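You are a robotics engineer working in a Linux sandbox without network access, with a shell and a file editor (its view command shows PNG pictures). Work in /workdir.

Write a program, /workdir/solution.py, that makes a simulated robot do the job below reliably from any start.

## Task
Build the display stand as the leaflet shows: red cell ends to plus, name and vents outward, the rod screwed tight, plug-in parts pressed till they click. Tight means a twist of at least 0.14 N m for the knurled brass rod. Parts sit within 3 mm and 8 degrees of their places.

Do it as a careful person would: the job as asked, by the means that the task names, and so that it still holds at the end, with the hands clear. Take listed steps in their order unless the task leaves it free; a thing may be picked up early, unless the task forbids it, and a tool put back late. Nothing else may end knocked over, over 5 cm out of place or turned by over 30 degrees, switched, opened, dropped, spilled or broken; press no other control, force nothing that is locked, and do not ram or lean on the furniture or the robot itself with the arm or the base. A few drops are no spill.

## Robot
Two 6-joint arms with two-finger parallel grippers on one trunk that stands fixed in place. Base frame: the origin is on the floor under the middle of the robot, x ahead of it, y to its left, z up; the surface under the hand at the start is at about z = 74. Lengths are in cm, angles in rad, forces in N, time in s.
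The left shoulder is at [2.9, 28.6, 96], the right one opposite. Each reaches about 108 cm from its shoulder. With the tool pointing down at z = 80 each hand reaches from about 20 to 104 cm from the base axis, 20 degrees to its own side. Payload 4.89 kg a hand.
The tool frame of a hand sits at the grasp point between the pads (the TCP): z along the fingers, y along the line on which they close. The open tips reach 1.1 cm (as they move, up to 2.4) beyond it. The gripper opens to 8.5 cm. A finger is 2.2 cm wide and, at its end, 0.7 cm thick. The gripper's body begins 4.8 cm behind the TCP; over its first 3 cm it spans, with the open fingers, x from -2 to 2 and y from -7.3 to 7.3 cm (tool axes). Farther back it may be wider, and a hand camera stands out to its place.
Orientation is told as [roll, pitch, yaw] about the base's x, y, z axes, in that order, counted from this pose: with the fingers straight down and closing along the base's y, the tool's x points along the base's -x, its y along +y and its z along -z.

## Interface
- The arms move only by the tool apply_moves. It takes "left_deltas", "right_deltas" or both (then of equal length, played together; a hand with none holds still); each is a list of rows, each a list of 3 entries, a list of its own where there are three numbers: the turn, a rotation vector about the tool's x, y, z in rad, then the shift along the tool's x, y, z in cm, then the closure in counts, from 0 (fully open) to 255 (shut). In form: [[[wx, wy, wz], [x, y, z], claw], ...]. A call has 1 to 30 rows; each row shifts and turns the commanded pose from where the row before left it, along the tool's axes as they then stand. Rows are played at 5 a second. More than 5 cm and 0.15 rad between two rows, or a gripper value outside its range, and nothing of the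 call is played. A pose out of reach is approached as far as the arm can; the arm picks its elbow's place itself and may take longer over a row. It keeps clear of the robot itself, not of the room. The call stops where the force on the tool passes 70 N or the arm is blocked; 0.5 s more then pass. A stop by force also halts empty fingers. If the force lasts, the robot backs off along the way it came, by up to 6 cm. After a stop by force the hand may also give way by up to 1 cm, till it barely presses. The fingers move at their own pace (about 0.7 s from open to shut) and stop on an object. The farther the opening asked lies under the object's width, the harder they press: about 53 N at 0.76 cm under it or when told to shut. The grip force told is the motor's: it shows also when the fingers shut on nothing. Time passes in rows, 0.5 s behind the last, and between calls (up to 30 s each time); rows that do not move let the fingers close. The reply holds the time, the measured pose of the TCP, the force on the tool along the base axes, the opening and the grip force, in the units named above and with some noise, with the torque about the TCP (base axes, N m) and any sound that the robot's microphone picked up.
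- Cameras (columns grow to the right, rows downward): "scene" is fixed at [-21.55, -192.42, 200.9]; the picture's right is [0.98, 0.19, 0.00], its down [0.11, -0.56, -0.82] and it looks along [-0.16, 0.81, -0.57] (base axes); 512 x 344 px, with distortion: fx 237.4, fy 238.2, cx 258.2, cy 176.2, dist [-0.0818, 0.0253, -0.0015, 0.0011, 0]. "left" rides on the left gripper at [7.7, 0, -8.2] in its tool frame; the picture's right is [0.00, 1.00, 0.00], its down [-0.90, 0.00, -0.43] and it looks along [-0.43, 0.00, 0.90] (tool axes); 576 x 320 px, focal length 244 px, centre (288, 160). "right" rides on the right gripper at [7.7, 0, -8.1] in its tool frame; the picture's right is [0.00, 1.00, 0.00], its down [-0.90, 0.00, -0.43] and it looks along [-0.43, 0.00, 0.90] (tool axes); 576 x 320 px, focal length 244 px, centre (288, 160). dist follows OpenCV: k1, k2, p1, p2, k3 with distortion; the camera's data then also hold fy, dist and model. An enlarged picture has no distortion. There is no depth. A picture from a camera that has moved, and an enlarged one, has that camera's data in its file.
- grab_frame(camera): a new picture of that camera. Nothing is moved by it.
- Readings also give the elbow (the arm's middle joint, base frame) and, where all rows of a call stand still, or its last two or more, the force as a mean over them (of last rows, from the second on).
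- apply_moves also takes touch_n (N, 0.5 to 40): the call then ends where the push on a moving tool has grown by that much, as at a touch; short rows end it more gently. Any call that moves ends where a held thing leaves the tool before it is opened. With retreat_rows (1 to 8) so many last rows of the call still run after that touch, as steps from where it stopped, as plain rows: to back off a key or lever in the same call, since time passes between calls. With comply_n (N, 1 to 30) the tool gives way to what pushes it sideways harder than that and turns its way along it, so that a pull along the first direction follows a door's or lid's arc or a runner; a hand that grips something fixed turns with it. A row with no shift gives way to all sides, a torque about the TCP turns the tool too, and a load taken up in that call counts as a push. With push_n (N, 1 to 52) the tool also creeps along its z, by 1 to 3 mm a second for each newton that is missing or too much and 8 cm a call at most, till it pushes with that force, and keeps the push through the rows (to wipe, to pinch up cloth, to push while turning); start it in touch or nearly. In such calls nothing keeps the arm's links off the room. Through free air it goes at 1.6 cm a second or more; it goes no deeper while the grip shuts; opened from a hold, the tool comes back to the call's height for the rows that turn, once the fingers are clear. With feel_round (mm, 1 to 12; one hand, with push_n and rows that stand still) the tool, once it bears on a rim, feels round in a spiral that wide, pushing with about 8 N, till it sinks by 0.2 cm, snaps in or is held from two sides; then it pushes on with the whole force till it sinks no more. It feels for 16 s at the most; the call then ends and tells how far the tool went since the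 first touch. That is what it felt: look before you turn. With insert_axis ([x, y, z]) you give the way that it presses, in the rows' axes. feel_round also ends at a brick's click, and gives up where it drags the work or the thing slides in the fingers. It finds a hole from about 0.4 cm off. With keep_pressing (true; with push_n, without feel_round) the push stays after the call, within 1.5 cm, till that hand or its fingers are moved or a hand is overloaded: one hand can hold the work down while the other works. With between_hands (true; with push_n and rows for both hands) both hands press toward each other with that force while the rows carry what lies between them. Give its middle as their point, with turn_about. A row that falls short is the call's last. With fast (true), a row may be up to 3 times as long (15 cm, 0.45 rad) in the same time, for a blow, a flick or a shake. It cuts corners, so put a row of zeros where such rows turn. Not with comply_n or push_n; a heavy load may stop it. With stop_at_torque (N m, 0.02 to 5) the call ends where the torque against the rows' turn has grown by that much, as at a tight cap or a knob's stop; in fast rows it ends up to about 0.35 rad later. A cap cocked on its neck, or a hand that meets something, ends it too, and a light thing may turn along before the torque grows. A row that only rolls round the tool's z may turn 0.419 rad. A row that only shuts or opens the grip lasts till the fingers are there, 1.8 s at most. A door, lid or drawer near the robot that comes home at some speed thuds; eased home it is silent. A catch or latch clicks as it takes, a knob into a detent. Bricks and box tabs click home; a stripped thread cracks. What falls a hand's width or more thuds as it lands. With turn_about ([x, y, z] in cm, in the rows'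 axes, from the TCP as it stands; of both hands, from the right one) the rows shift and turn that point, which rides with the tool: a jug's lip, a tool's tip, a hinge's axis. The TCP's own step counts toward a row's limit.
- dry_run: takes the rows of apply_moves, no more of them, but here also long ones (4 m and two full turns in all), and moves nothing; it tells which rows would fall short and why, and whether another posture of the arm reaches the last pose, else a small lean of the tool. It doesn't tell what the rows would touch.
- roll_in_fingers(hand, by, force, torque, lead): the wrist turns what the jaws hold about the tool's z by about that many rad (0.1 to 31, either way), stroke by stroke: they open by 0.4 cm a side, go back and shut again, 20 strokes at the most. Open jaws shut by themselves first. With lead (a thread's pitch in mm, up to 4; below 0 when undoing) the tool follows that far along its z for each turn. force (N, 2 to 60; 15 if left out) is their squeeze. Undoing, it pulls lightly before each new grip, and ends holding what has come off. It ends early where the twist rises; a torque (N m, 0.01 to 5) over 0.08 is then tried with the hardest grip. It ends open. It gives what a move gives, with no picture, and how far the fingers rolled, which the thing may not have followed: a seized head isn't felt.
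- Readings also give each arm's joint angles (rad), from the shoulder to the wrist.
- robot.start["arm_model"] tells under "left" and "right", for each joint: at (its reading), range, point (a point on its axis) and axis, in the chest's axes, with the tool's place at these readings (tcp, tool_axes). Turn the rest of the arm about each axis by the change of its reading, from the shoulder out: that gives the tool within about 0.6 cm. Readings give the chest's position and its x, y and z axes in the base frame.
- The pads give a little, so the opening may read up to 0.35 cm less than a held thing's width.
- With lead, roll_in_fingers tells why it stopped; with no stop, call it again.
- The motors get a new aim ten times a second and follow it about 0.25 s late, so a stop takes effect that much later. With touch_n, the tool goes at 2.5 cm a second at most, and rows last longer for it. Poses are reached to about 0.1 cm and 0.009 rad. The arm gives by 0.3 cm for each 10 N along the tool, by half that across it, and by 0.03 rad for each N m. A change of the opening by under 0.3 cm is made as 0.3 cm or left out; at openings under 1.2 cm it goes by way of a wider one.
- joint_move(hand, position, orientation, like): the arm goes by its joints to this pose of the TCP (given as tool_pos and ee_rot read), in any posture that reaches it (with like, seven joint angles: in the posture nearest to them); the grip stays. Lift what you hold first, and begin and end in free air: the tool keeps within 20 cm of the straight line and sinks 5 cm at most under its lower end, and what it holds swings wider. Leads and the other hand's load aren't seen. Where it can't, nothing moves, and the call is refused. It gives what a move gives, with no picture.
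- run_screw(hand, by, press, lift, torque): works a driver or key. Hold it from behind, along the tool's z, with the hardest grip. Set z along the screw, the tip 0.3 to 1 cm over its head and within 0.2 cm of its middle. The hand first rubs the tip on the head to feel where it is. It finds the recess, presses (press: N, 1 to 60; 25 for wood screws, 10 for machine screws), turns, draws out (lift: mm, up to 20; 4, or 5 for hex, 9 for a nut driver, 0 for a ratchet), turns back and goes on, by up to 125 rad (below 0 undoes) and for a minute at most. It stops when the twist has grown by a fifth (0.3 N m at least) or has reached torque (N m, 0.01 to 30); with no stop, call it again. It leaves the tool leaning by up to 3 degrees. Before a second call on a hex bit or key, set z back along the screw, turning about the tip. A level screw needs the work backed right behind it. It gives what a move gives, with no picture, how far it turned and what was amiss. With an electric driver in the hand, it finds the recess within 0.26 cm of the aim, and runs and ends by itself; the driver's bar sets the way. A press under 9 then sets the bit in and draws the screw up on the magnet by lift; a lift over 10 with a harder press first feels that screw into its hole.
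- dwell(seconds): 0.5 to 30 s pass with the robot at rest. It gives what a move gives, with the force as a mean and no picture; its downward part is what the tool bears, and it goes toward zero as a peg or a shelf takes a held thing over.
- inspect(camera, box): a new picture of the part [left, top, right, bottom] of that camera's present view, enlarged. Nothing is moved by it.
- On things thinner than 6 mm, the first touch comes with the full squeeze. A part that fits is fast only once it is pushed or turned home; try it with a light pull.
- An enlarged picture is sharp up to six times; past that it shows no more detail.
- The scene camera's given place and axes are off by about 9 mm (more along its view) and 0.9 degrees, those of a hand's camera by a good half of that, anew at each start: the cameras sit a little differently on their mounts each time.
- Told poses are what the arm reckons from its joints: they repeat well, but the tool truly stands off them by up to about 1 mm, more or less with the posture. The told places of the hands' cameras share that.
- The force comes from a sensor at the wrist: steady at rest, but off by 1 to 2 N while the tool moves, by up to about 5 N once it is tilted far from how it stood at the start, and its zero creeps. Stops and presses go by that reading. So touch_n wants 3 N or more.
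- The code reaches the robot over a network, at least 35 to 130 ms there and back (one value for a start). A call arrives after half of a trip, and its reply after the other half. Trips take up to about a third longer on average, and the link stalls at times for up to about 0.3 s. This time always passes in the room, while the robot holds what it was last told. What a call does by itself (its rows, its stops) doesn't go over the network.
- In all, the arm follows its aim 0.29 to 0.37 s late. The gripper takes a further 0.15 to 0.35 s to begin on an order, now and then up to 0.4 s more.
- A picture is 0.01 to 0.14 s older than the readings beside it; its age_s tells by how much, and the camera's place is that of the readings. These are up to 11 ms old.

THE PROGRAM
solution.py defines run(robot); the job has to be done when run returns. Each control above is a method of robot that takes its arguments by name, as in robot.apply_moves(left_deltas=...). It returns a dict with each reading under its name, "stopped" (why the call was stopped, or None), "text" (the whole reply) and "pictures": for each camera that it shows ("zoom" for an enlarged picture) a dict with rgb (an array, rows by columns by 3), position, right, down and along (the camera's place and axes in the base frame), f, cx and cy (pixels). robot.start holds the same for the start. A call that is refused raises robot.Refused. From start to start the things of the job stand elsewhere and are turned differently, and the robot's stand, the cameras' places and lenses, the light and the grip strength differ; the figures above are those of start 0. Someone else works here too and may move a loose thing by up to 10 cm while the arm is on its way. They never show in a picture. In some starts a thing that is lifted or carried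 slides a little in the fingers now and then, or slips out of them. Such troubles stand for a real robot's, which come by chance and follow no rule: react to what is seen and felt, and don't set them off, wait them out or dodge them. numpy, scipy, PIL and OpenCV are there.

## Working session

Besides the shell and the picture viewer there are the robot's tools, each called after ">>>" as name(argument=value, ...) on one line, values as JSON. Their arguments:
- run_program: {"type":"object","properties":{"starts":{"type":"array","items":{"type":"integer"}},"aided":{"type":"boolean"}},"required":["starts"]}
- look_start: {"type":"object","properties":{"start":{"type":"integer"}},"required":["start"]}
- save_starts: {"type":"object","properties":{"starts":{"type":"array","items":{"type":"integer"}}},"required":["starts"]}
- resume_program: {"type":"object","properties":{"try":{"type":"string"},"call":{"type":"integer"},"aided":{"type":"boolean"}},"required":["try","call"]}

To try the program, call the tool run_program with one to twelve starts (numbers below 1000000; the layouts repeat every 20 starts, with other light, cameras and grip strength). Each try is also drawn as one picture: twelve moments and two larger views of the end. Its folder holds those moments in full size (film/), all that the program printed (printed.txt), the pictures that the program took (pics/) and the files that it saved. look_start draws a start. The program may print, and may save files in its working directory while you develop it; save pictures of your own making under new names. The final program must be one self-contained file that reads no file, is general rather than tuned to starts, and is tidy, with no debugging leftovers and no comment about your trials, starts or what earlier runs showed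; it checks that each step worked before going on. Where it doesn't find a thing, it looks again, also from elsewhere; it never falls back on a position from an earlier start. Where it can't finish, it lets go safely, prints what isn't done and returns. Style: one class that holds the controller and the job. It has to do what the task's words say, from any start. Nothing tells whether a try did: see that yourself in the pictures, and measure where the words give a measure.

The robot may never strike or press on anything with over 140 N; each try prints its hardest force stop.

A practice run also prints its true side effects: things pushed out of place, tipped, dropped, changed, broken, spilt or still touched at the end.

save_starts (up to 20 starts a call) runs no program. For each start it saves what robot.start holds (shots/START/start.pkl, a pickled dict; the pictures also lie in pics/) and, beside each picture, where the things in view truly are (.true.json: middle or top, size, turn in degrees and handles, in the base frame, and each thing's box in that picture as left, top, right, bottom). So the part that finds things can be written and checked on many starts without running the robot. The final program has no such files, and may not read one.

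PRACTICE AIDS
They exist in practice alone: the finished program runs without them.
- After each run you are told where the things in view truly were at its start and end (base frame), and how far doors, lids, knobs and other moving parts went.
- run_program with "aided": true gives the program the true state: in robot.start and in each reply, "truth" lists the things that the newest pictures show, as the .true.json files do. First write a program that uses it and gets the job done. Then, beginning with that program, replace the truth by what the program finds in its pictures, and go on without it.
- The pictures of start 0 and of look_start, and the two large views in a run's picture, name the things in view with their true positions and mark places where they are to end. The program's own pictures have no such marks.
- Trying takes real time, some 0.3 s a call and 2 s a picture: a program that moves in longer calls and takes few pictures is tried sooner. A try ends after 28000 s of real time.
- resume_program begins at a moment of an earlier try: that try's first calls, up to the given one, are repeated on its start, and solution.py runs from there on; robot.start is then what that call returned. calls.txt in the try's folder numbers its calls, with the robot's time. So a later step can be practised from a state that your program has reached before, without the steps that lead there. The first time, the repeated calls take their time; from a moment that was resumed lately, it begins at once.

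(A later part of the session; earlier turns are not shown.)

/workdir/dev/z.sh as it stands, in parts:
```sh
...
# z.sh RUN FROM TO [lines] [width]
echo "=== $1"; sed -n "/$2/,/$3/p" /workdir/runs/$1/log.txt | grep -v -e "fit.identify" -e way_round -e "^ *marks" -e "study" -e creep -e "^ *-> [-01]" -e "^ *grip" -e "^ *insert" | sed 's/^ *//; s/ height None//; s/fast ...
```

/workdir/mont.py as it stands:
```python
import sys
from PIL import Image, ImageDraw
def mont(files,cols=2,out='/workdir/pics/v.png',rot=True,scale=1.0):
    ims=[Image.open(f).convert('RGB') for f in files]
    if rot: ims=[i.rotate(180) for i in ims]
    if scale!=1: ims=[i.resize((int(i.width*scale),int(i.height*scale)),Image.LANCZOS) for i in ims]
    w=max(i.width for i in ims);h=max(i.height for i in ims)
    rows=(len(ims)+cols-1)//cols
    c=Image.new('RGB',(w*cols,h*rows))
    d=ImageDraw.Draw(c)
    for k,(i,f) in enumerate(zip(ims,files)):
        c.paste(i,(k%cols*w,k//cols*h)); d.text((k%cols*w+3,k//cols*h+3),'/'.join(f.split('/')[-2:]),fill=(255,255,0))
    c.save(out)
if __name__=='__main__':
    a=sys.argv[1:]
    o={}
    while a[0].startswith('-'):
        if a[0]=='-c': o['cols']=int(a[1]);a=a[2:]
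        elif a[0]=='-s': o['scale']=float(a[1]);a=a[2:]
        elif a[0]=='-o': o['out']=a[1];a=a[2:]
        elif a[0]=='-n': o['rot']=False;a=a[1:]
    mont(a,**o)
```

>>> run_program(starts=[110,111,112,113,114,115,116,117,118,119,120,121])

```text
start 110: the program ran to its end; ended at 1009 s after 502 calls; force stops 0; side effects: none; picture: runs/023_start110/film.png
truly, at the start (base frame, cm): ballast weight middle [56.7, 2.5, 75.7], turned -72.0 degrees; name panel middle [72.0, 22.5, 77.1], turned -90.0 degrees; vent panel middle [77.0, 22.5, 77.1], turned -90.0 degrees; end panel middle [82.0, 28.0, 77.1], turned -90.0 degrees; end panel middle [82.0, 16.5, 77.1], turned -90.0 degrees; stand lid middle [76.5, -29.5, 75.8], turned -90.0 degrees; brass flange middle [65.0, -20.0, 75.4], turned -90.0 degrees; green cell middle [55.8, 13.9, 75.6], turned -116.0 degrees; green cell middle [61.3, 14.6, 75.6], turned 75.0 degrees; dimmer board middle [49.0, 26.4, 75.1], turned -173.0 degrees; orange relay middle [73.6, 34.7, 75.7], turned -147.0 degrees; knurled brass rod middle [67.8, -34.0, 76.1], turned -41.0 degrees; padded rod head middle [61.5, -37.2, 75.8], turned -161.0 degrees; stand floor middle [67.0, -3.0, 79.4], turned -90.0 degrees; blue project board middle [69.5, -3.0, 74.9], turned -90.0 degrees; blue t-shirt middle [84.7, 52.4, 78.4], its own corners (two of the hem, then the upper outer ends) [[83.9, 61.7, 74.3], [86.6, 51.4, 74.2], [71.9, 60.4, 75.2], [90.7, 59.2, 74.1]], the middle of its top edge [81.6, 41.3, 74.5], 12% lying open
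truly, at the end (base frame, cm): ballast weight middle [67.1, -3.0, 76.7], turned -11.0 degrees; name panel middle [62.2, -3.0, 78.1], turned -90.0 degrees; vent panel middle [71.9, -2.9, 78.1], turned -90.0 degrees; end panel middle [67.0, 6.6, 78.1], turned 0.0 degrees; end panel middle [67.1, -12.6, 78.1], turned 0.0 degrees; stand lid middle [67.0, -3.0, 81.2], turned -90.0 degrees; brass flange middle [67.1, -2.9, 82.6], turned -144.0 degrees; green cell middle [69.0, 2.5, 77.0], turned -90.0 degrees; green cell middle [65.2, 2.5, 77.0], turned -90.0 degrees; dimmer board middle [67.1, -9.0, 79.0], turned -89.0 degrees; orange relay middle [67.1, -10.5, 77.5], turned 90.0 degrees; knurled brass rod middle [67.1, -3.0, 88.1], turned 166.0 degrees; padded rod head middle [67.1, -3.0, 93.1], turned -167.0 degrees; dimmer knob middle [67.1, -7.7, 81.8], turned 126.0 degrees
The stand is built.

start 111: the program ran to its end; ended at 1152 s after 561 calls; force stops 0; side effects: none; picture: runs/023_start111/film.png
truly, at the start (base frame, cm): ballast weight middle [51.4, -10.8, 75.7], turned 37.0 degrees; name panel middle [67.0, 17.5, 77.1], turned -90.0 degrees; vent panel middle [72.0, 17.5, 77.1], turned -90.0 degrees; end panel middle [77.0, 23.0, 77.1], turned -90.0 degrees; end panel middle [77.0, 11.5, 77.1], turned -90.0 degrees; stand lid middle [72.3, -44.3, 75.8], turned 89.0 degrees; brass flange middle [60.0, -25.0, 75.4], turned -90.0 degrees; green cell middle [42.2, 12.7, 74.7], turned 126.0 degrees; green cell middle [51.0, 3.0, 75.6], turned 116.0 degrees; dimmer board middle [44.7, 22.2, 75.1], turned 49.0 degrees; orange relay middle [70.1, 33.8, 74.7], turned -160.0 degrees; knurled brass rod middle [62.5, -34.5, 75.8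], turned -43.0 degrees; padded rod head middle [61.1, -39.2, 75.8], turned -63.0 degrees; dimmer knob middle [49.7, -36.9, 75.7], turned -166.0 degrees; stand floor middle [62.0, -8.0, 79.4], turned -90.0 degrees; blue project board middle [64.5, -8.0, 74.9], turned -90.0 degrees
truly, at the end (base frame, cm): ballast weight middle [62.0, -8.0, 76.7], turned 104.0 degrees; name panel middle [57.2, -8.0, 78.1], turned -90.0 degrees; vent panel middle [66.9, -8.0, 78.1], turned -90.0 degrees; end panel middle [62.1, 1.6, 78.1], turned 0.0 degrees; end panel middle [62.1, -17.7, 78.1], turned 0.0 degrees; stand lid middle [62.1, -8.0, 81.2], turned -90.0 degrees; brass flange middle [62.1, -8.0, 82.6], turned -86.0 degrees; green cell middle [60.2, -2.5, 77.0], turned -89.0 degrees; green cell middle [64.0, -2.5, 77.0], turned -90.0 degrees; dimmer board middle [62.1, -14.0, 79.0], turned -90.0 degrees; orange relay middle [62.1, -15.5, 77.5], turned 90.0 degrees; knurled brass rod middle [62.1, -8.0, 88.1], turned 65.0 degrees; padded rod head middle [62.1, -8.0, 93.1], turned -70.0 degrees; dimmer knob middle [62.1, -12.7, 81.8], turned 123.0 degrees
The stand is built.

start 112: the program ran to its end; ended at 1103 s after 530 calls; force stops 0; side effects: none; picture: runs/023_start112/film.png
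truly, at the start (base frame, cm): ballast weight middle [61.1, 12.4, 75.7], turned -173.0 degrees; name panel middle [77.0, 22.5, 77.1], turned -90.0 degrees; vent panel middle [82.0, 22.5, 77.1], turned -90.0 degrees; end panel middle [87.0, 28.0, 77.1], turned -90.0 degrees; end panel middle [87.0, 16.5, 77.1], turned -90.0 degrees; stand lid middle [81.5, -29.5, 75.8], turned -90.0 degrees; brass flange middle [70.0, -20.0, 75.4], turned -90.0 degrees; green cell middle [61.9, 3.1, 75.6], turned 163.0 degrees; green cell middle [67.4, 13.6, 75.6], turned -174.0 degrees; dimmer board middle [52.9, 29.7, 75.1], turned -60.0 degrees; orange relay middle [75.8, 36.0, 75.7], turned -10.0 degrees; knurled brass rod middle [66.5, -50.8, 75.0], turned -31.0 degrees; padded rod head middle [71.2, -35.7, 75.8], turned 178.0 degrees; dimmer knob middle [54.3, -29.2, 74.8], turned 92.0 degrees; stand floor middle [72.0, -3.0, 79.4], turned -90.0 degrees; blue project board middle [74.5, -3.0, 74.9], turned -90.0 degrees
truly, at the end (base frame, cm): ballast weight middle [72.1, -3.1, 76.7], turned -116.0 degrees; name panel middle [67.2, -3.0, 78.1], turned -90.0 degrees; vent panel middle [76.9, -3.0, 78.1], turned -90.0 degrees; end panel middle [72.0, 6.5, 78.1], turned -180.0 degrees; end panel middle [72.1, -12.7, 78.1], turned -180.0 degrees; stand lid middle [72.0, -3.0, 81.2], turned -90.0 degrees; brass flange middle [72.1, -3.1, 82.6], turned -42.0 degrees; green cell middle [70.1, 2.4, 77.0], turned -90.0 degrees; green cell middle [73.9, 2.4, 77.0], turned -90.0 degrees; dimmer board middle [72.1, -9.1, 79.0], turned -90.0 degrees; orange relay middle [72.1, -10.6, 77.5], turned 90.0 degrees; knurled brass rod middle [72.1, -3.1, 88.1], turned 42.0 degrees;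 padded rod head middle [72.1, -3.1, 93.1], turned 158.0 degrees; dimmer knob middle [72.1, -7.8, 81.8], turned 17.0 degrees
Trouble: the right panel slipped out of the fingers.
Trouble: the flange slipped out of the fingers.
The stand is built.

start 113: the program ran to its end; ended at 1036 s after 510 calls; force stops 0; side effects: none; picture: runs/023_start113/film.png
truly, at the start (base frame, cm): ballast weight middle [50.0, 21.4, 75.7], turned 173.0 degrees; name panel middle [67.0, 27.5, 77.1], turned -90.0 degrees; vent panel middle [72.0, 27.5, 77.1], turned -90.0 degrees; end panel middle [77.0, 33.0, 77.1], turned -90.0 degrees; end panel middle [77.0, 21.5, 77.1], turned -90.0 degrees; stand lid middle [71.5, -24.5, 75.8], turned -90.0 degrees; brass flange middle [60.0, -15.0, 75.4], turned -90.0 degrees; green cell middle [52.4, 5.2, 75.6], turned -122.0 degrees; green cell middle [52.1, 13.8, 75.6], turned 1.0 degrees; dimmer board middle [45.1, 36.4, 75.5], turned -60.0 degrees; orange relay middle [65.9, 39.3, 75.7], turned -36.0 degrees; knurled brass rod middle [60.9, -38.9, 75.4], turned -116.0 degrees; padded rod head middle [61.6, -30.7, 75.8], turned 77.0 degrees; dimmer knob middle [51.2, -23.4, 75.7], turned -123.0 degrees; stand floor middle [62.0, 2.0, 79.4], turned -90.0 degrees; blue project board middle [64.5, 2.0, 74.9], turned -90.0 degrees
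truly, at the end (base frame, cm): ballast weight middle [62.0, 2.0, 76.7], turned 98.0 degrees; name panel middle [57.3, 2.1, 78.1], turned -90.0 degrees; vent panel middle [66.8, 1.9, 78.1], turned -90.0 degrees; end panel middle [62.1, 11.6, 78.1], turned -180.0 degrees; end panel middle [62.0, -7.6, 78.1], turned -180.0 degrees; stand lid middle [62.0, 2.1, 81.2], turned -89.0 degrees; brass flange middle [62.0, 2.1, 82.6], turned -85.0 degrees; green cell middle [60.2, 7.5, 77.0], turned -90.0 degrees; green cell middle [64.0, 7.5, 77.0], turned -90.0 degrees; dimmer board middle [62.1, -4.0, 79.0], turned -89.0 degrees; orange relay middle [62.1, -5.5, 77.5], turned 90.0 degrees; knurled brass rod middle [62.1, 2.0, 88.1], turned 35.0 degrees; padded rod head middle [62.1, 2.0, 93.1], turned 72.0 degrees; dimmer knob middle [62.1, -2.7, 81.8], turned 157.0 degrees
The stand is built.

start 114: the program ran to its end; ended at 1080 s after 521 calls; force stops 0; side effects: none; picture: runs/023_start114/film.png
truly, at the start (base frame, cm): ballast weight middle [60.0, 13.3, 75.7], turned -66.0 degrees; name panel middle [72.0, 22.5, 77.1], turned -90.0 degrees; vent panel middle [77.0, 22.5, 77.1], turned -90.0 degrees; end panel middle [82.0, 28.0, 77.1], turned -90.0 degrees; end panel middle [82.0, 16.5, 77.1], turned -90.0 degrees; stand lid middle [77.4, -34.5, 75.8], turned -85.0 degrees; brass flange middle [65.0, -20.0, 75.4], turned -90.0 degrees; green cell middle [54.0, 21.2, 75.6], turned 26.0 degrees; orange relay middle [72.6, 35.2, 75.7], turned -133.0 degrees; knurled brass rod middle [67.3, -43.0, 75.4], turned -104.0 degrees; padded rod head middle [65.9, -25.6, 75.8], turned 97.0 degrees; dimmer knob middle [46.8, -16.6, 74.8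], turned -5.0 degrees; stand floor middle [67.0, -3.0, 79.4], turned -90.0 degrees; blue t-shirt middle [84.8, 52.3, 78.4], its own corners (two of the hem, then the upper outer ends) [[84.0, 61.7, 74.3], [86.6, 51.3, 74.2], [71.9, 60.4, 75.2], [90.7, 59.2, 74.1]], the middle of its top edge [81.6, 41.3, 74.5], 12% lying open; blue project board middle [69.5, -3.0, 74.9], turned -90.0 degrees
truly, at the end (base frame, cm): ballast weight middle [67.1, -3.1, 76.7], turned -3.0 degrees; name panel middle [62.3, -3.0, 78.1], turned -90.0 degrees; vent panel middle [71.9, -3.1, 78.1], turned -90.0 degrees; end panel middle [67.1, 6.6, 78.1], turned 0.0 degrees; end panel middle [67.1, -12.6, 78.1], turned 0.0 degrees; stand lid middle [67.1, -3.0, 81.2], turned -90.0 degrees; brass flange middle [67.1, -3.1, 82.6], turned -86.0 degrees; orange relay middle [67.1, -10.6, 77.5], turned 90.0 degrees; knurled brass rod middle [67.1, -3.1, 88.1], turned 103.0 degrees; padded rod head middle [67.1, -3.1, 93.1], turned 95.0 degrees; dimmer knob middle [67.1, -7.8, 81.8], turned -86.0 degrees
The stand is built.

start 115: the program ran to its end; ended at 1152 s after 557 calls; force stops 0; side effects: none; picture: runs/023_start115/film.png
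truly, at the start (base frame, cm): ballast weight middle [58.9, 8.5, 75.7], turned -44.0 degrees; name panel middle [67.0, 17.5, 77.1], turned -90.0 degrees; vent panel middle [72.0, 17.5, 77.1], turned -90.0 degrees; end panel middle [77.0, 23.0, 77.1], turned -90.0 degrees; end panel middle [77.0, 11.5, 77.1], turned -90.0 degrees; stand lid middle [71.5, -34.5, 75.8], turned -90.0 degrees; brass flange middle [60.0, -25.0, 75.4], turned -90.0 degrees; green cell middle [44.3, 16.4, 74.7], turned -106.0 degrees; green cell middle [51.0, 8.5, 75.6], turned 15.0 degrees; dimmer board middle [52.9, 20.7, 76.0], turned -19.0 degrees; orange relay middle [63.9, 27.8, 75.7], turned -178.0 degrees; knurled brass rod middle [61.9, -38.7, 75.8], turned -114.0 degrees; padded rod head middle [62.1, -43.1, 75.8], turned -169.0 degrees; dimmer knob middle [47.6, -39.8, 75.3], turned -90.0 degrees; stand floor middle [62.0, -8.0, 79.4], turned -90.0 degrees; blue project board middle [64.5, -8.0, 74.9], turned -90.0 degrees
truly, at the end (base frame, cm): ballast weight middle [62.1, -8.0, 76.7], turned -97.0 degrees; name panel middle [57.3, -7.9, 78.1], turned -90.0 degrees; vent panel middle [66.8, -8.1, 78.1], turned -90.0 degrees; end panel middle [62.0, 1.6, 78.1], turned 0.0 degrees; end panel middle [62.1, -17.6, 78.1], turned 180.0 degrees; stand lid middle [62.0, -7.9, 81.2], turned -90.0 degrees; brass flange middle [62.1, -8.0, 82.6], turned -109.0 degrees; green cell middle [64.0, -2.5, 77.0], turned -90.0 degrees; dimmer board middle [62.1, -14.0, 79.0], turned -90.0 degrees; orange relay middle [62.1, -15.5, 77.6], turned -91.0 degrees; knurled brass rod middle [62.1, -8.0, 88.1], turned 4.0 degrees; padded rod head middle [51.2, -6.3, 75.8], turned -8.0 degrees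; dimmer knob middle [62.1, -12.7, 81.8], turned -164.0 degrees
Trouble: the flange slipped out of the fingers.
Stopped: the head is nowhere to be seen.
Not fitted: head.

start 116: the program ran to its end; ended at 1139 s after 560 calls; force stops 0; side effects: none; picture: runs/023_start116/film.png
truly, at the start (base frame, cm): ballast weight middle [65.2, 15.7, 75.7], turned 35.0 degrees; name panel middle [82.0, 22.5, 77.1], turned -90.0 degrees; vent panel middle [87.0, 22.5, 77.1], turned -90.0 degrees; end panel middle [92.0, 28.0, 77.1], turned -90.0 degrees; end panel middle [92.0, 16.5, 77.1], turned -90.0 degrees; stand lid middle [84.6, -41.1, 75.8], turned 158.0 degrees; brass flange middle [75.0, -20.0, 75.4], turned -90.0 degrees; green cell middle [67.2, 3.6, 75.6], turned 125.0 degrees; green cell middle [68.1, 10.5, 75.6], turned -168.0 degrees; dimmer board middle [50.2, 12.1, 75.1], turned 112.0 degrees; orange relay middle [79.2, 27.4, 75.7], turned 89.0 degrees; knurled brass rod middle [84.3, -21.2, 75.8], turned -140.0 degrees; padded rod head middle [95.1, -25.6, 75.8], turned 20.0 degrees; dimmer knob middle [65.8, -31.2, 75.7], turned 114.0 degrees; stand floor middle [77.0, -3.0, 79.4], turned -90.0 degrees; blue project board middle [79.5, -3.0, 74.9], turned -90.0 degrees
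truly, at the end (base frame, cm): ballast weight middle [77.0, -3.0, 76.7], turned 117.0 degrees; name panel middle [72.3, -3.0, 78.1], turned -90.0 degrees; vent panel middle [81.9, -3.1, 78.1], turned -90.0 degrees; end panel middle [77.1, 6.6, 78.1], turned 0.0 degrees; end panel middle [77.1, -12.6, 78.1], turned 0.0 degrees; stand lid middle [77.1, -3.0, 81.2], turned -90.0 degrees; brass flange middle [77.1, -3.0, 82.6], turned -93.0 degrees; green cell middle [79.0, 2.5, 77.0], turned -90.0 degrees; green cell middle [75.2, 2.5, 77.0], turned -90.0 degrees; dimmer board middle [77.1, -9.0, 79.0], turned -90.0 degrees; orange relay middle [77.1, -10.5, 77.5], turned -91.0 degrees; knurled brass rod middle [77.1, -3.0, 88.1], turned -157.0 degrees; padded rod head middle [77.1, -3.0, 93.1], turned 40.0 degrees; dimmer knob middle [77.1, -7.7, 81.8], turned 37.0 degrees
Trouble: the dimmer slipped out of the fingers.
Trouble: the relay slipped out of the fingers.
Trouble: the vent panel slipped out of the fingers.
The stand is built.

start 117: the program ran to its end; ended at 1005 s after 496 calls; force stops 0; side effects: none; picture: runs/023_start117/film.png
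truly, at the start (base frame, cm): ballast weight middle [50.9, 1.5, 75.7], turned -123.0 degrees; name panel middle [67.0, 17.5, 77.1], turned -90.0 degrees; vent panel middle [72.0, 17.5, 77.1], turned -90.0 degrees; end panel middle [77.0, 23.0, 77.1], turned -90.0 degrees; end panel middle [77.0, 11.5, 77.1], turned -90.0 degrees; stand lid middle [71.5, -34.5, 75.8], turned -90.0 degrees; brass flange middle [60.0, -25.0, 75.4], turned -90.0 degrees; green cell middle [53.6, 9.8, 75.6], turned -179.0 degrees; green cell middle [52.5, -8.1, 75.6], turned -120.0 degrees; dimmer board middle [42.8, 23.1, 75.1], turned -19.0 degrees; orange relay middle [64.5, 37.4, 74.8], turned 165.0 degrees; knurled brass rod middle [80.3, -36.4, 75.4], turned -28.0 degrees; padded rod head middle [57.3, -45.2, 75.8], turned 78.0 degrees; dimmer knob middle [52.7, -27.9, 75.7], turned -27.0 degrees; stand floor middle [62.0, -8.0, 79.4], turned -90.0 degrees; blue project board middle [64.5, -8.0, 74.9], turned -90.0 degrees
truly, at the end (base frame, cm): ballast weight middle [62.1, -8.0, 76.7], turned -177.0 degrees; name panel middle [57.3, -7.9, 78.1], turned -90.0 degrees; vent panel middle [66.9, -8.0, 78.1], turned -90.0 degrees; end panel middle [62.1, 1.6, 78.1], turned 0.0 degrees; end panel middle [62.1, -17.6, 78.1], turned 0.0 degrees; stand lid middle [62.0, -8.0, 81.2], turned -90.0 degrees; brass flange middle [62.0, -8.0, 82.6], turned -95.0 degrees; green cell middle [60.2, -2.5, 77.0], turned -90.0 degrees; green cell middle [64.0, -2.5, 77.0], turned -90.0 degrees; dimmer board middle [62.1, -14.0, 79.0], turned -91.0 degrees; orange relay middle [62.0, -15.5, 77.5], turned -91.0 degrees; knurled brass rod middle [62.1, -8.0, 88.1], turned -138.0 degrees;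 padded rod head middle [62.1, -8.0, 93.1], turned 70.0 degrees; dimmer knob middle [62.1, -12.7, 81.8], turned -100.0 degrees
The stand is built.

start 118: the program ran to its end; ended at 1153 s after 573 calls; force stops 0; side effects: none; picture: runs/023_start118/film.png
truly, at the start (base frame, cm): ballast weight middle [48.7, 17.5, 75.7], turned -102.0 degrees; name panel middle [62.0, 27.5, 77.1], turned -90.0 degrees; vent panel middle [67.0, 27.5, 77.1], turned -90.0 degrees; end panel middle [72.0, 33.0, 77.1], turned -90.0 degrees; end panel middle [72.0, 21.5, 77.1], turned -90.0 degrees; stand lid middle [65.8, -26.5, 75.8], turned 93.0 degrees; brass flange middle [55.0, -15.0, 75.4], turned -90.0 degrees; orange relay middle [63.5, 40.4, 75.7], turned -72.0 degrees; knurled brass rod middle [56.0, -37.1, 75.6], turned -162.0 degrees; padded rod head middle [51.9, -35.9, 75.8], turned 51.0 degrees; blue t-shirt middle [74.8, 57.3, 78.4], its own corners (two of the hem, then the upper outer ends) [[74.0, 66.7, 74.3], [76.6, 56.3, 74.2], [61.9, 65.4, 75.2], [80.7, 64.2, 74.1]], the middle of its top edge [71.6, 46.3, 74.5], 12% lying open; stand floor middle [57.0, 2.0, 79.4], turned -90.0 degrees; blue project board middle [59.5, 2.0, 74.9], turned -90.0 degrees; stand leaflet middle [88.0, 2.0, 87.3], turned -90.0 degrees
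truly, at the end (base frame, cm): name panel middle [52.3, 2.1, 78.1], turned -90.0 degrees; vent panel middle [61.9, 2.0, 78.1], turned -90.0 degrees; end panel middle [57.1, 11.6, 78.1], turned 0.0 degrees; end panel middle [57.0, -7.6, 78.1], turned 0.0 degrees; stand lid middle [57.0, 2.0, 81.2], turned -90.0 degrees; brass flange middle [57.0, 2.0, 82.6], turned -143.0 degrees; orange relay middle [57.1, -5.5, 77.5], turned 89.0 degrees; knurled brass rod middle [57.1, 2.0, 88.1], turned -132.0 degrees; padded rod head middle [57.1, 2.0, 93.1], turned 48.0 degrees; dimmer knob middle [57.1, -2.7, 81.8], turned -58.0 degrees; blue t-shirt middle [74.8, 57.3, 78.4], its own corners (two of the hem, then the upper outer ends) [[74.0, 66.7, 74.3], [76.6, 56.3, 74.2], [61.9, 65.4, 75.2], [80.7, 64.2, 74.1]], the middle of its top edge [71.6, 46.3, 74.5], 12% lying open
The stand is built.

start 119: the program ran to its end; ended at 1104 s after 549 calls; force stops 0; side effects: none; picture: runs/023_start119/film.png
truly, at the start (base frame, cm): ballast weight middle [66.7, -1.0, 75.7], turned -45.0 degrees; name panel middle [82.0, 12.5, 77.1], turned -90.0 degrees; vent panel middle [87.0, 12.5, 77.1], turned -90.0 degrees; end panel middle [92.0, 18.0, 77.1], turned -90.0 degrees; end panel middle [92.0, 6.5, 77.1], turned -90.0 degrees; stand lid middle [87.8, -45.8, 75.8], turned 5.0 degrees; brass flange middle [75.0, -30.0, 75.4], turned -90.0 degrees; green cell middle [63.5, 8.5, 75.6], turned -177.0 degrees; green cell middle [71.9, 11.0, 75.6], turned -90.0 degrees; dimmer board middle [46.4, 10.3, 75.1], turned -46.0 degrees; orange relay middle [94.0, 26.9, 75.7], turned -31.0 degrees; knurled brass rod middle [73.1, -53.5, 75.4], turned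 -146.0 degrees; padded rod head middle [74.3, -40.0, 75.8], turned 84.0 degrees; dimmer knob middle [66.2, -42.9, 75.7], turned 96.0 degrees; stand floor middle [77.0, -13.0, 79.4], turned -90.0 degrees
truly, at the end (base frame, cm): ballast weight middle [77.1, -12.9, 76.7], turned 48.0 degrees; name panel middle [72.2, -13.0, 78.1], turned -90.0 degrees; vent panel middle [81.8, -13.0, 78.1], turned -90.0 degrees; end panel middle [77.1, -22.6, 78.1], turned 180.0 degrees; stand lid middle [77.1, -13.0, 81.2], turned -90.0 degrees; brass flange middle [77.0, -13.0, 82.6], turned -84.0 degrees; green cell middle [79.0, -7.5, 77.0], turned -90.0 degrees; green cell middle [75.2, -7.5, 77.0], turned -90.0 degrees; dimmer board middle [77.1, -19.0, 79.0], turned -90.0 degrees; knurled brass rod middle [77.1, -13.0, 88.1], turned 131.0 degrees; padded rod head middle [77.1, -13.0, 93.1], turned 83.0 degrees; dimmer knob middle [77.1, -17.7, 81.8], turned 27.0 degrees
Trouble: the name panel slipped out of the fingers.
Trouble: the right panel slipped out of the fingers.
The stand is built.

start 120: the program ran to its end; ended at 1136 s after 576 calls; force stops 0; side effects: none; picture: runs/023_start120/film.png
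truly, at the start (base frame, cm): ballast weight middle [60.6, -4.8, 75.7], turned -97.0 degrees; name panel middle [77.0, 22.5, 77.1], turned -90.0 degrees; vent panel middle [82.0, 22.5, 77.1], turned -90.0 degrees; end panel middle [87.0, 28.0, 77.1], turned -90.0 degrees; end panel middle [87.0, 16.5, 77.1], turned -90.0 degrees; stand lid middle [83.1, -34.2, 75.8], turned -110.0 degrees; brass flange middle [70.0, -20.0, 75.4], turned -90.0 degrees; green cell middle [62.2, 11.8, 75.6], turned 53.0 degrees; green cell middle [66.9, 21.0, 75.6], turned -90.0 degrees; dimmer board middle [56.2, 22.3, 75.5], turned -68.0 degrees; orange relay middle [89.9, 34.7, 75.7], turned -14.0 degrees; knurled brass rod middle [68.8, -38.8, 75.8], turned 4.0 degrees; padded rod head middle [71.2, -31.8, 75.8], turned -154.0 degrees; dimmer knob middle [63.1, -23.5, 75.7], turned 113.0 degrees; blue t-shirt middle [89.7, 52.4, 78.4], its own corners (two of the hem, then the upper outer ends) [[88.9, 61.7, 74.3], [91.6, 51.4, 74.2], [76.9, 60.4, 75.2], [95.7, 59.2, 74.1]], the middle of its top edge [86.6, 41.3, 74.5], 12% lying open; stand floor middle [72.0, -3.0, 79.4], turned -90.0 degrees
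truly, at the end (base frame, cm): ballast weight middle [72.0, -3.0, 76.7], turned -158.0 degrees; name panel middle [67.2, -3.0, 78.1], turned -90.0 degrees; vent panel middle [76.9, -3.1, 78.1], turned -90.0 degrees; end panel middle [72.1, 6.6, 78.1], turned 0.0 degrees; end panel middle [72.1, -12.6, 78.1], turned 0.0 degrees; stand lid middle [72.1, -3.1, 81.2], turned -90.0 degrees; brass flange middle [72.1, -3.0, 82.6], turned -87.0 degrees; green cell middle [73.9, 2.5, 77.0], turned -90.0 degrees; green cell middle [70.1, 2.5, 77.0], turned -90.0 degrees; dimmer board middle [72.0, -9.0, 79.0], turned -91.0 degrees; orange relay middle [72.0, -10.5, 77.5], turned -90.0 degrees; knurled brass rod middle [72.1, -3.0, 88.1], turned 112.0 degrees; padded rod head middle [72.1, -3.0, 93.1], turned -154.0 degrees; dimmer knob middle [72.1, -7.7, 81.8], turned 30.0 degrees
Trouble: the back cell slipped out of the fingers.
Trouble: the back cell slipped out of the fingers.
The stand is built.

start 121: the program ran to its end; ended at 1068 s after 519 calls; force stops 0; side effects: none; picture: runs/023_start121/film.png
truly, at the start (base frame, cm): ballast weight middle [52.1, -8.2, 75.3], turned 123.0 degrees; name panel middle [72.0, 27.5, 77.1], turned -90.0 degrees; vent panel middle [77.0, 27.5, 77.1], turned -90.0 degrees; end panel middle [82.0, 33.0, 77.1], turned -90.0 degrees; end panel middle [82.0, 21.5, 77.1], turned -90.0 degrees; stand lid middle [76.5, -24.5, 75.8], turned -90.0 degrees; brass flange middle [65.0, -15.0, 75.4], turned -90.0 degrees; green cell middle [54.2, -0.4, 75.6], turned 133.0 degrees; green cell middle [49.8, 28.0, 74.7], turned 171.0 degrees; dimmer board middle [63.0, 34.0, 76.0], turned 175.0 degrees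; orange relay middle [69.2, 41.4, 75.7], turned 62.0 degrees; knurled brass rod middle [65.3, -26.5, 75.8], turned 8.0 degrees; padded rod head middle [65.3, -33.8, 75.8], turned 105.0 degrees; stand floor middle [67.0, 2.0, 79.4], turned -90.0 degrees; blue project board middle [69.5, 2.0, 74.9], turned -90.0 degrees; stand leaflet middle [97.2, 1.7, 87.3], turned -91.0 degrees
truly, at the end (base frame, cm): ballast weight middle [67.0, 2.0, 76.7], turned 66.0 degrees; name panel middle [62.2, 2.0, 78.1], turned -90.0 degrees; vent panel middle [71.9, 2.0, 78.1], turned -90.0 degrees; end panel middle [67.1, 11.6, 78.1], turned 0.0 degrees; end panel middle [67.0, -7.6, 78.1], turned 180.0 degrees; stand lid middle [67.0, 1.9, 81.2], turned -90.0 degrees; brass flange middle [67.1, 2.0, 82.6], turned -88.0 degrees; green cell middle [65.2, 7.5, 77.0], turned -90.0 degrees; green cell middle [69.0, 7.5, 77.0], turned -91.0 degrees; dimmer board middle [67.1, -4.0, 79.0], turned -89.0 degrees; orange relay middle [67.1, -5.5, 77.5], turned -90.0 degrees; knurled brass rod middle [67.1, 2.0, 88.1], turned 109.0 degrees; padded rod head middle [67.1, 2.0, 93.1], turned 89.0 degrees; dimmer knob middle [67.0, -2.7, 81.8], turned 14.0 degrees
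Trouble: the dimmer slipped out of the fingers.
Trouble: the dimmer slipped out of the fingers.
Trouble: the left panel slipped out of the fingers.
The stand is built.
```

View /workdir/runs/023_start115/film.png

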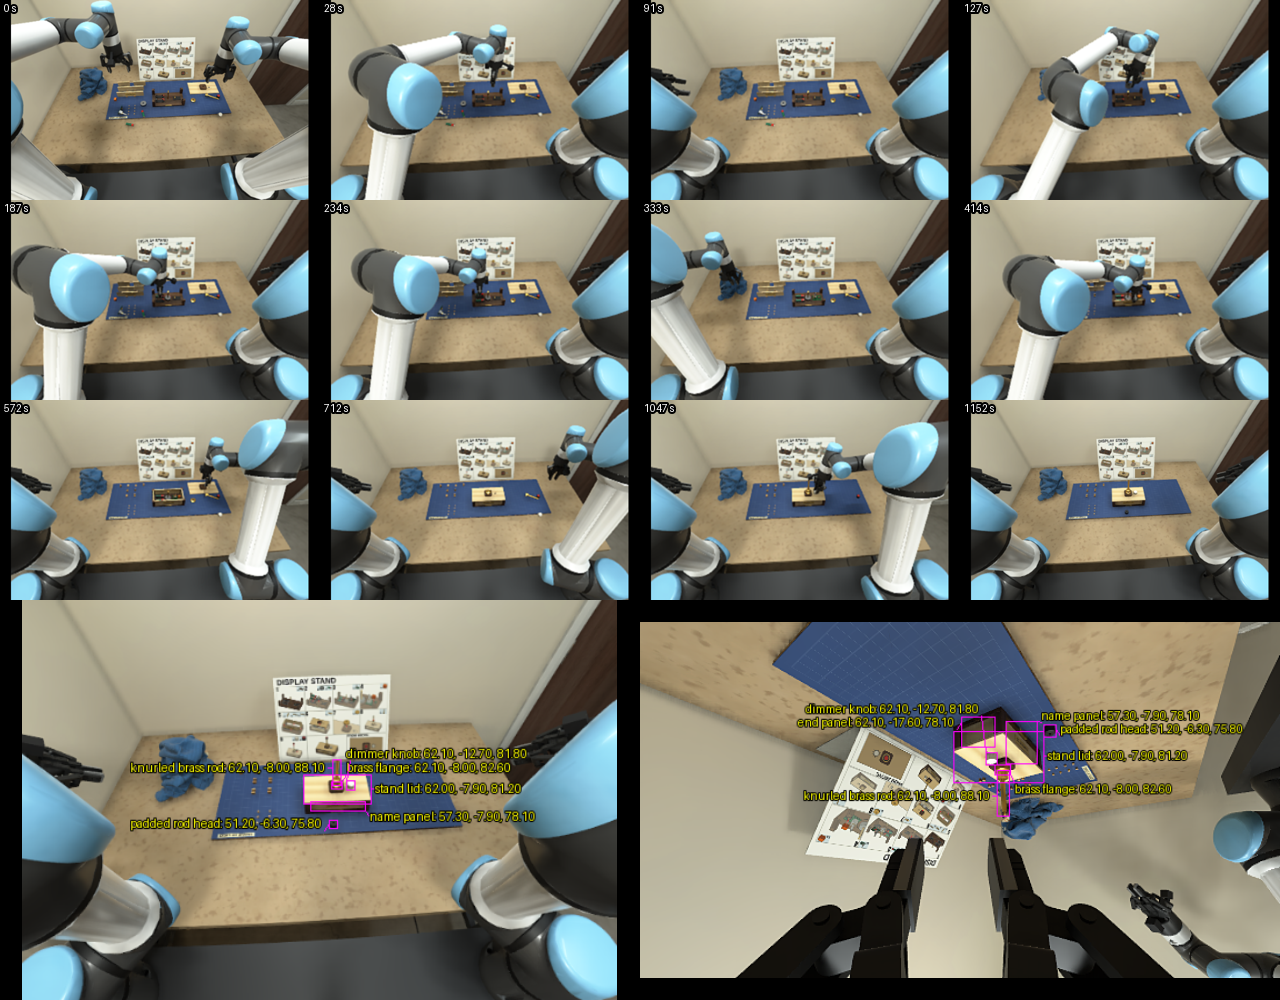

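```bash
cd /workdir/runs/023_start115; ls; ls pics | wc -l; ls pics | tail -70 | grep png | tr '\n' ' '; echo; tail -130 calls.txt | cut -c1-150 | awk 'NR<=8'; cmp /workdir/solution.py /workdir/dev/final_a.py
```

```text
calls.txt
film
film.png
pics
printed.txt
solution.py
478
540_zoom.png 542_zoom.png 545_zoom.png 548_zoom.png 551_zoom.png 553_zoom.png 554_zoom.png 555_zoom.png 568_zoom.png 570_zoom.png 572_zoom.png 574_zoom.png 575_zoom.png 576_zoom.png 577_zoom.png 579_zoom.png 580_zoom.png 581_zoom.png 582_zoom.png 585_zoom.png 586_zoom.png 587_zoom.png 588_zoom.png 591_zoom.png 592_zoom.png 593_zoom.png 594_zoom.png 597_zoom.png 598_zoom.png 599_zoom.png 600_zoom.png 603_zoom.png 604_zoom.png 605_zoom.png 606_zoom.png 
428 748.9 s apply_moves
429 750.9 s apply_moves
430 751.0 s inspect
431 753.7 s apply_moves
432 755.9 s apply_moves
433 756.0 s inspect
434 757.6 s apply_moves
435 759.3 s apply_moves
```

```bash
cd /workdir/dev; tail -75 ../runs/023_start115/calls.txt | head -45 | awk '{printf "%s %s %s; ", $1,$2,substr($4,1,3)}'; P=../runs/023_start115/pics; cat mont.py; python3 mont.py 3 420 $P/551_zoom.png $P/553_zoom.png $P/555_zoom.png $P/568_zoom.png $P/570_zoom.png $P/572_zoom.png $P/574_zoom.png $P/575_zoom.png $P/576_zoom.png $P/579_zoom.png $P/580_zoom.png $P/581_zoom.png
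```

```text
483 1049.7 app; 484 1051.1 app; 485 1053.1 app; 486 1055.0 app; 487 1055.1 ins; 488 1058.5 app; 489 1058.6 ins; 490 1060.8 app; 491 1060.9 ins; 492 1063.1 app; 493 1063.2 ins; 494 1066.8 app; 495 1068.5 app; 496 1068.6 ins; 497 1071.4 app; 498 1073.6 app; 499 1073.7 ins; 500 1075.4 app; 501 1077.2 app; 502 1077.3 ins; 503 1082.4 app; 504 1082.5 ins; 505 1082.6 ins; 506 1082.8 ins; 507 1085.0 app; 508 1086.6 app; 509 1088.2 app; 510 1091.4 app; 511 1093.7 app; 512 1096.1 app; 513 1098.5 app; 514 1099.8 app; 515 1101.4 app; 516 1103.4 app; 517 1105.2 app; 518 1105.3 ins; 519 1107.5 app; 520 1107.6 ins; 521 1109.8 app; 522 1109.8 ins; 523 1113.4 app; 524 1113.5 ins; 525 1113.6 ins; 526 1113.7 ins; 527 1113.8 ins; import sys,glob,cv2,numpy as np
cols=int(sys.argv[1]); size=int(sys.argv[2]); files=[f for p in sys.argv[3:] for f in sorted(glob.glob(p))]
ims=[]
for f in files:
    im=cv2.imread(f)
    if '/pics/' in f and 'scene' not in f: im=np.ascontiguousarray(im[::-1,::-1])
    sc=size/im.shape[1]; im=cv2.resize(im,None,fx=sc,fy=sc,interpolation=cv2.INTER_AREA if sc<1 else cv2.INTER_CUBIC)
    p=f.split('/'); run=[x for x in p if '_start' in x]
    cv2.putText(im,(run[0].split('start')[1]+' ' if run else '')+p[-1].replace('fit_','')[:-4],(2,12),0,.4,(255,255,255),1,cv2.LINE_AA); ims.append(im)
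h=max(i.shape[0] for i in ims);w=max(i.shape[1] for i in ims)
c=np.zeros(((len(ims)+cols-1)//cols*h,cols*w,3),np.uint8)
for k,i in enumerate(ims): c[k//cols*h:k//cols*h+i.shape[0],k%cols*w:k%cols*w+i.shape[1]]=i
cv2.imwrite('/workdir/pics/v.png',c); print(len(ims),c.shape)
12 (932, 1260, 3)
```

View /workdir/pics/v.png

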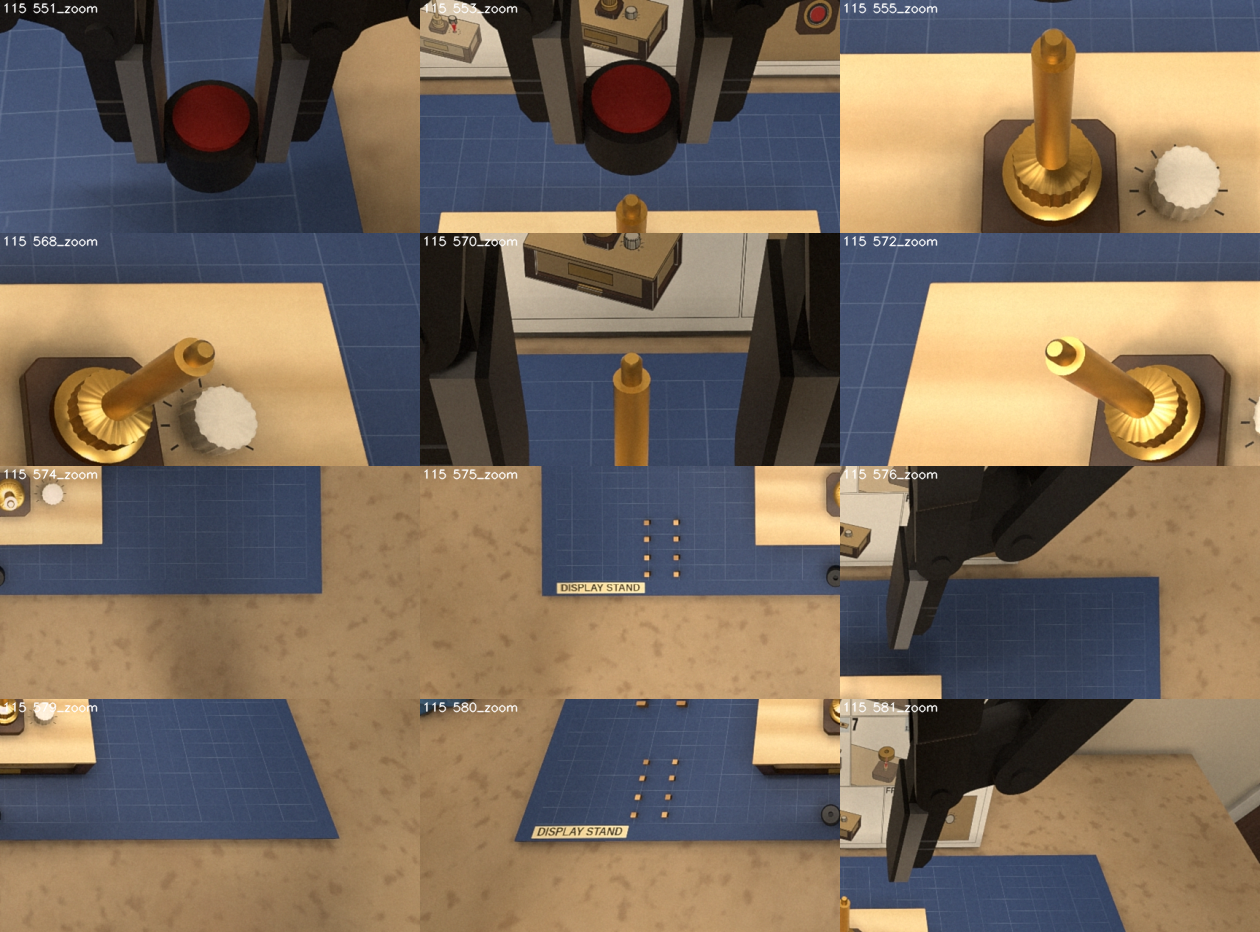

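```bash
cd /workdir/runs; for d in 020* 021* 022*; do [ -f $d/log.txt ] || continue; echo "$d $(sed -n '/insert head/,$p' $d/log.txt | grep -a -e 'refit. rod' -e 'refit. lid' -e settle -e 'push' -e 'weigh head' | sed 's/^ *//; s/fit.refit. //; s/#[0-9]* //; s/t[0-9]* apply . n[0-9]* //; s/share //; s/match [-.0-9]* moved //; s/ w2\.[0-9]*//; s/heard: //; s/ rot \[[^]]*\]//; s/off \[[^]]*\] //; s/weigh head .*true/W/; s/\] \[[^]]*\]$/]/; s/ f\[[^]]*\]//; s/comp1 //' | head -8 | tr '\n' '|' | cut -c1-330)"; done
```

```text
020_start32 W[.09 -.03 .05] tilt1|lid 0.99 [.054 -.083 -.002]|rod 0.70 [-.022 -.029 .]|settle x2 p[72.17 -3.21 96.32]|push4 p[72.17 -3.13 95.66] |push20 p[72.14 -3.11 95.3] |push35 p[72.18 -3.11 94.55] snap|
020_start34 W[-.11 .07 -.08] tilt1|lid 0.99 [.044 -.029 -.002]|rod 0.79 [-.017 -.02 .]|settle x1 p[67.12 -3.04 96.36]|push4 p[67.15 -3.03 95.74] |push20 p[67.15 -3.04 94.97] snap|
020_start35 W[-.02 .03 .05] tilt1|lid 0.99 [-.007 -.073 -.001]|rod 0.76 [.04 .016 .]|settle x2 p[62.02 -8.16 96.3]|push4 p[62.1 -8.1 95.49] |push20 p[62.09 -8.09 94.86] snap|
020_start36 
020_start37 W[.01 -.08 .] tilt0|lid 1.00 [.021 -.06 -.001]|rod 0.68 [.058 .028 -.]|settle x2 p[62.03 -8.07 96.24]|push4 p[62.01 -8.02 95.67] |push20 p[62. -8.01 95.23] |push35 p[62.08 -8.03 94.42] snap|
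020_start39 
020_start40 W[-.12 -.01 .03] tilt0|lid 0.99 [-.025 .006 .001]|rod 0.81 [-.122 -.02 .]|settle x2 p[72.34 -2.94 96.28]|push4 p[72.32 -2.95 95.62] stops so far: 1, the hardest at 84 N|push20 p[72.32 -2.95 95.33] stops so far: 1, the hardest at 84 N|push35 p[72.41 -2.97 94.27] snap | stops so far: 1, the hardest at 84 N|
020_start46 
020_start47 W[.04 -.04 -.03] tilt0|lid 0.99 [-.002 .025 -.001]|rod 0.70 [.013 -.025 .]|settle x4 p[57.36 7.15 96.38]|push4 p[57.31 7.08 95.67] |push20 p[57.31 7.07 95.38] |push35 p[57.35 7.09 94.4] snap|
020_start48 W[.02 -.04 .13] tilt0|lid 0.98 [-. -.04 -.001]|rod 0.79 [-.071 -.06 .]|settle x5 p[72.78 -2.91 96.12]|push4 p[72.74 -2.91 95.37] |push20 p[72.73 -2.9 94.74] snap|
020_start49 W[-.01 .07 -.02] tilt1|lid 0.99 [-.01 .041 -.]|rod 0.79 [.02 -.022 .]|settle x3 p[77.07 -7.84 96.28]|push4 p[77.11 -7.99 95.55] |push20 p[77.1 -8.01 94.9] snap|
020_start53 W[.03 -.02 -.03] tilt0|lid 0.98 [-.014 -.048 -.001]|rod 0.79 [.017 -.009 -.]|settle x1 p[62.11 2.17 96.32]|push4 p[62.05 2.08 95.6] |push20 p[62.04 2.08 94.94] snap|
021_start100 weigh head 0.33 0.49 moved [-.06 -.02 .07] [. . -.] |lid 0.99 [. -.011 -.002]|rod 0.70 [-.023 .006 -.]|settle x3 p[72.19 -2.94 96.17]|push4 p[72.25 -2.95 95.65] |push20 p[72.26 -2.95 95.65] |push20 feel2.5 p[72.14 -2.98 95.19] went: [-0.1, -0.04, -0.45]|push35 p[72.19 -2.96 94.41] snap|
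021_start101 weigh head 0.52 0.22 moved [-.01 .03 .02] [-. . .] |lid 1.00 [-.025 -.03 -.002]|rod 0.76 [.027 .08 -.]|settle x5 p[67.1 1.94 96.26]|push4 p[67.1 1.99 95.62] |push20 p[67.1 1.97 95.32] |push35 p[67.12 1.99 94.62] snap|
021_start102 weigh head 0.25 0.37 moved [-.01 -. .08] [. -. .] |lid 0.98 [-.024 -.038 -.002]|rod 0.71 [-.108 -.04 -.]|settle x3 p[67.06 -2.9 96.2]|push4 p[66.99 -2.96 95.58] |push20 p[66.98 -2.95 94.85] snap|
021_start103 weigh head 0.45 0.48 moved [-.04 .05 .04] [-. . -.] |lid 0.99 [.012 -.062 -.002]|rod 0.78 [.054 .046 .]|settle x2 p[62.03 -3.11 96.15]|push4 p[61.99 -3. 95.45] |push20 p[61.99 -3. 94.79] snap|
021_start104 weigh head 0.60 0.29 moved [.04 -.01 -.05] [. -. -.] |lid 1.00 [-.009 -.049 -.001]|rod 0.66 [.035 -.045 -.]|settle x3 p[62.02 -8.07 96.25]|push4 p[62.02 -8.1 95.65] |push20 p[62.07 -8.06 95.25] |push35 p[62.09 -8.07 94.77] snap|
021_start105 weigh head 0.52 0.08 moved [-.01 .03 .03] [. -. .] |lid 1.00 [-.001 -.032 -.002]|rod 0.72 [.021 .015 -.]|settle x1 p[61.86 2.01 96.28]|push4 p[61.87 2.07 95.61] |push20 p[61.86 2.09 95.27] |push35 p[61.91 2.06 94.42] snap|
021_start106 
021_start107 weigh head 0.28 0.49 moved [. .03 -.01] [. -. .] |lid 0.97 [-.003 -.061 -.001]|rod 0.76 [.014 .047 .]|settle x2 p[57.04 6.94 96.22]|push4 p[57.02 7.01 95.53] |push20 p[57.01 7. 94.93] snap|
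021_start108 weigh head 0.48 0.51 moved [-.02 .01 .02] [. . -.] |lid 0.99 [.014 -.065 -.002]|rod 0.79 [.025 .035 .]|settle x1 p[72.07 -3.05 96.42]|push4 p[72.06 -3.02 95.69] |push20 p[72.03 -3.02 95.36] |push35 p[72.07 -3.04 94.68] snap|
021_start109 weigh head 0.31 0.34 moved [.05 .03 .07] [-. . -.] |lid 0.97 [-.047 -.013 -.002]|rod 0.75 [-.059 .034 -.]|settle x5 p[77.03 -8.04 96.35]|push4 p[77.11 -8.07 95.54] |push20 p[77.11 -8.08 95.24] |push35 p[77.17 -8.07 94.44] snap|
022_start100 W[.07 -.01 -.11] tilt0|lid 0.98 [-.009 -.028 .001]|rod 0.77 [-.007 .01 .]|settle x1 p[72.19 -3.03 96.18]|push4 p[72.07 -2.99 95.62] |push20 p[72.08 -3. 95.28] |push35 p[72.09 -2.97 94.78] snap|
022_start105 W[.06 .07 .05] tilt90|W[-.04 -.02 .23] tilt90|W[.08 .02 .] tilt90|W[.01 -.04 -.02] tilt0|W[.03 .04 -.01] tilt0|W[.04 -.04 -.05] tilt0|lid 1.00 [.016 -.021 -.001]|rod 0.65 [.108 .068 .]|
022_start106 W[.09 -.06 -.13] tilt0|lid 0.97 [.04 -.018 -.002]|rod 0.81 [-.019 .012 .]|settle x1 p[72.26 1.95 96.16]|push4 p[72.27 1.99 95.71] |push20 p[72.27 1.99 95.71] |push20 feel2.5 p[72.09 1.99 94.89] went: [-0.19, 0.02, -0.81] | snap | stopped in row 8: it sank and bears again, or is held from two sides|
022_start107 W[.03 -.01 .06] tilt0|lid 0.96 [-.031 -.064 -.002]|rod 0.70 [-.082 -.003 .]|settle x1 p[56.91 6.93 96.25]|push4 p[56.98 6.95 95.49] |push20 p[56.98 6.95 94.9] snap|
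```

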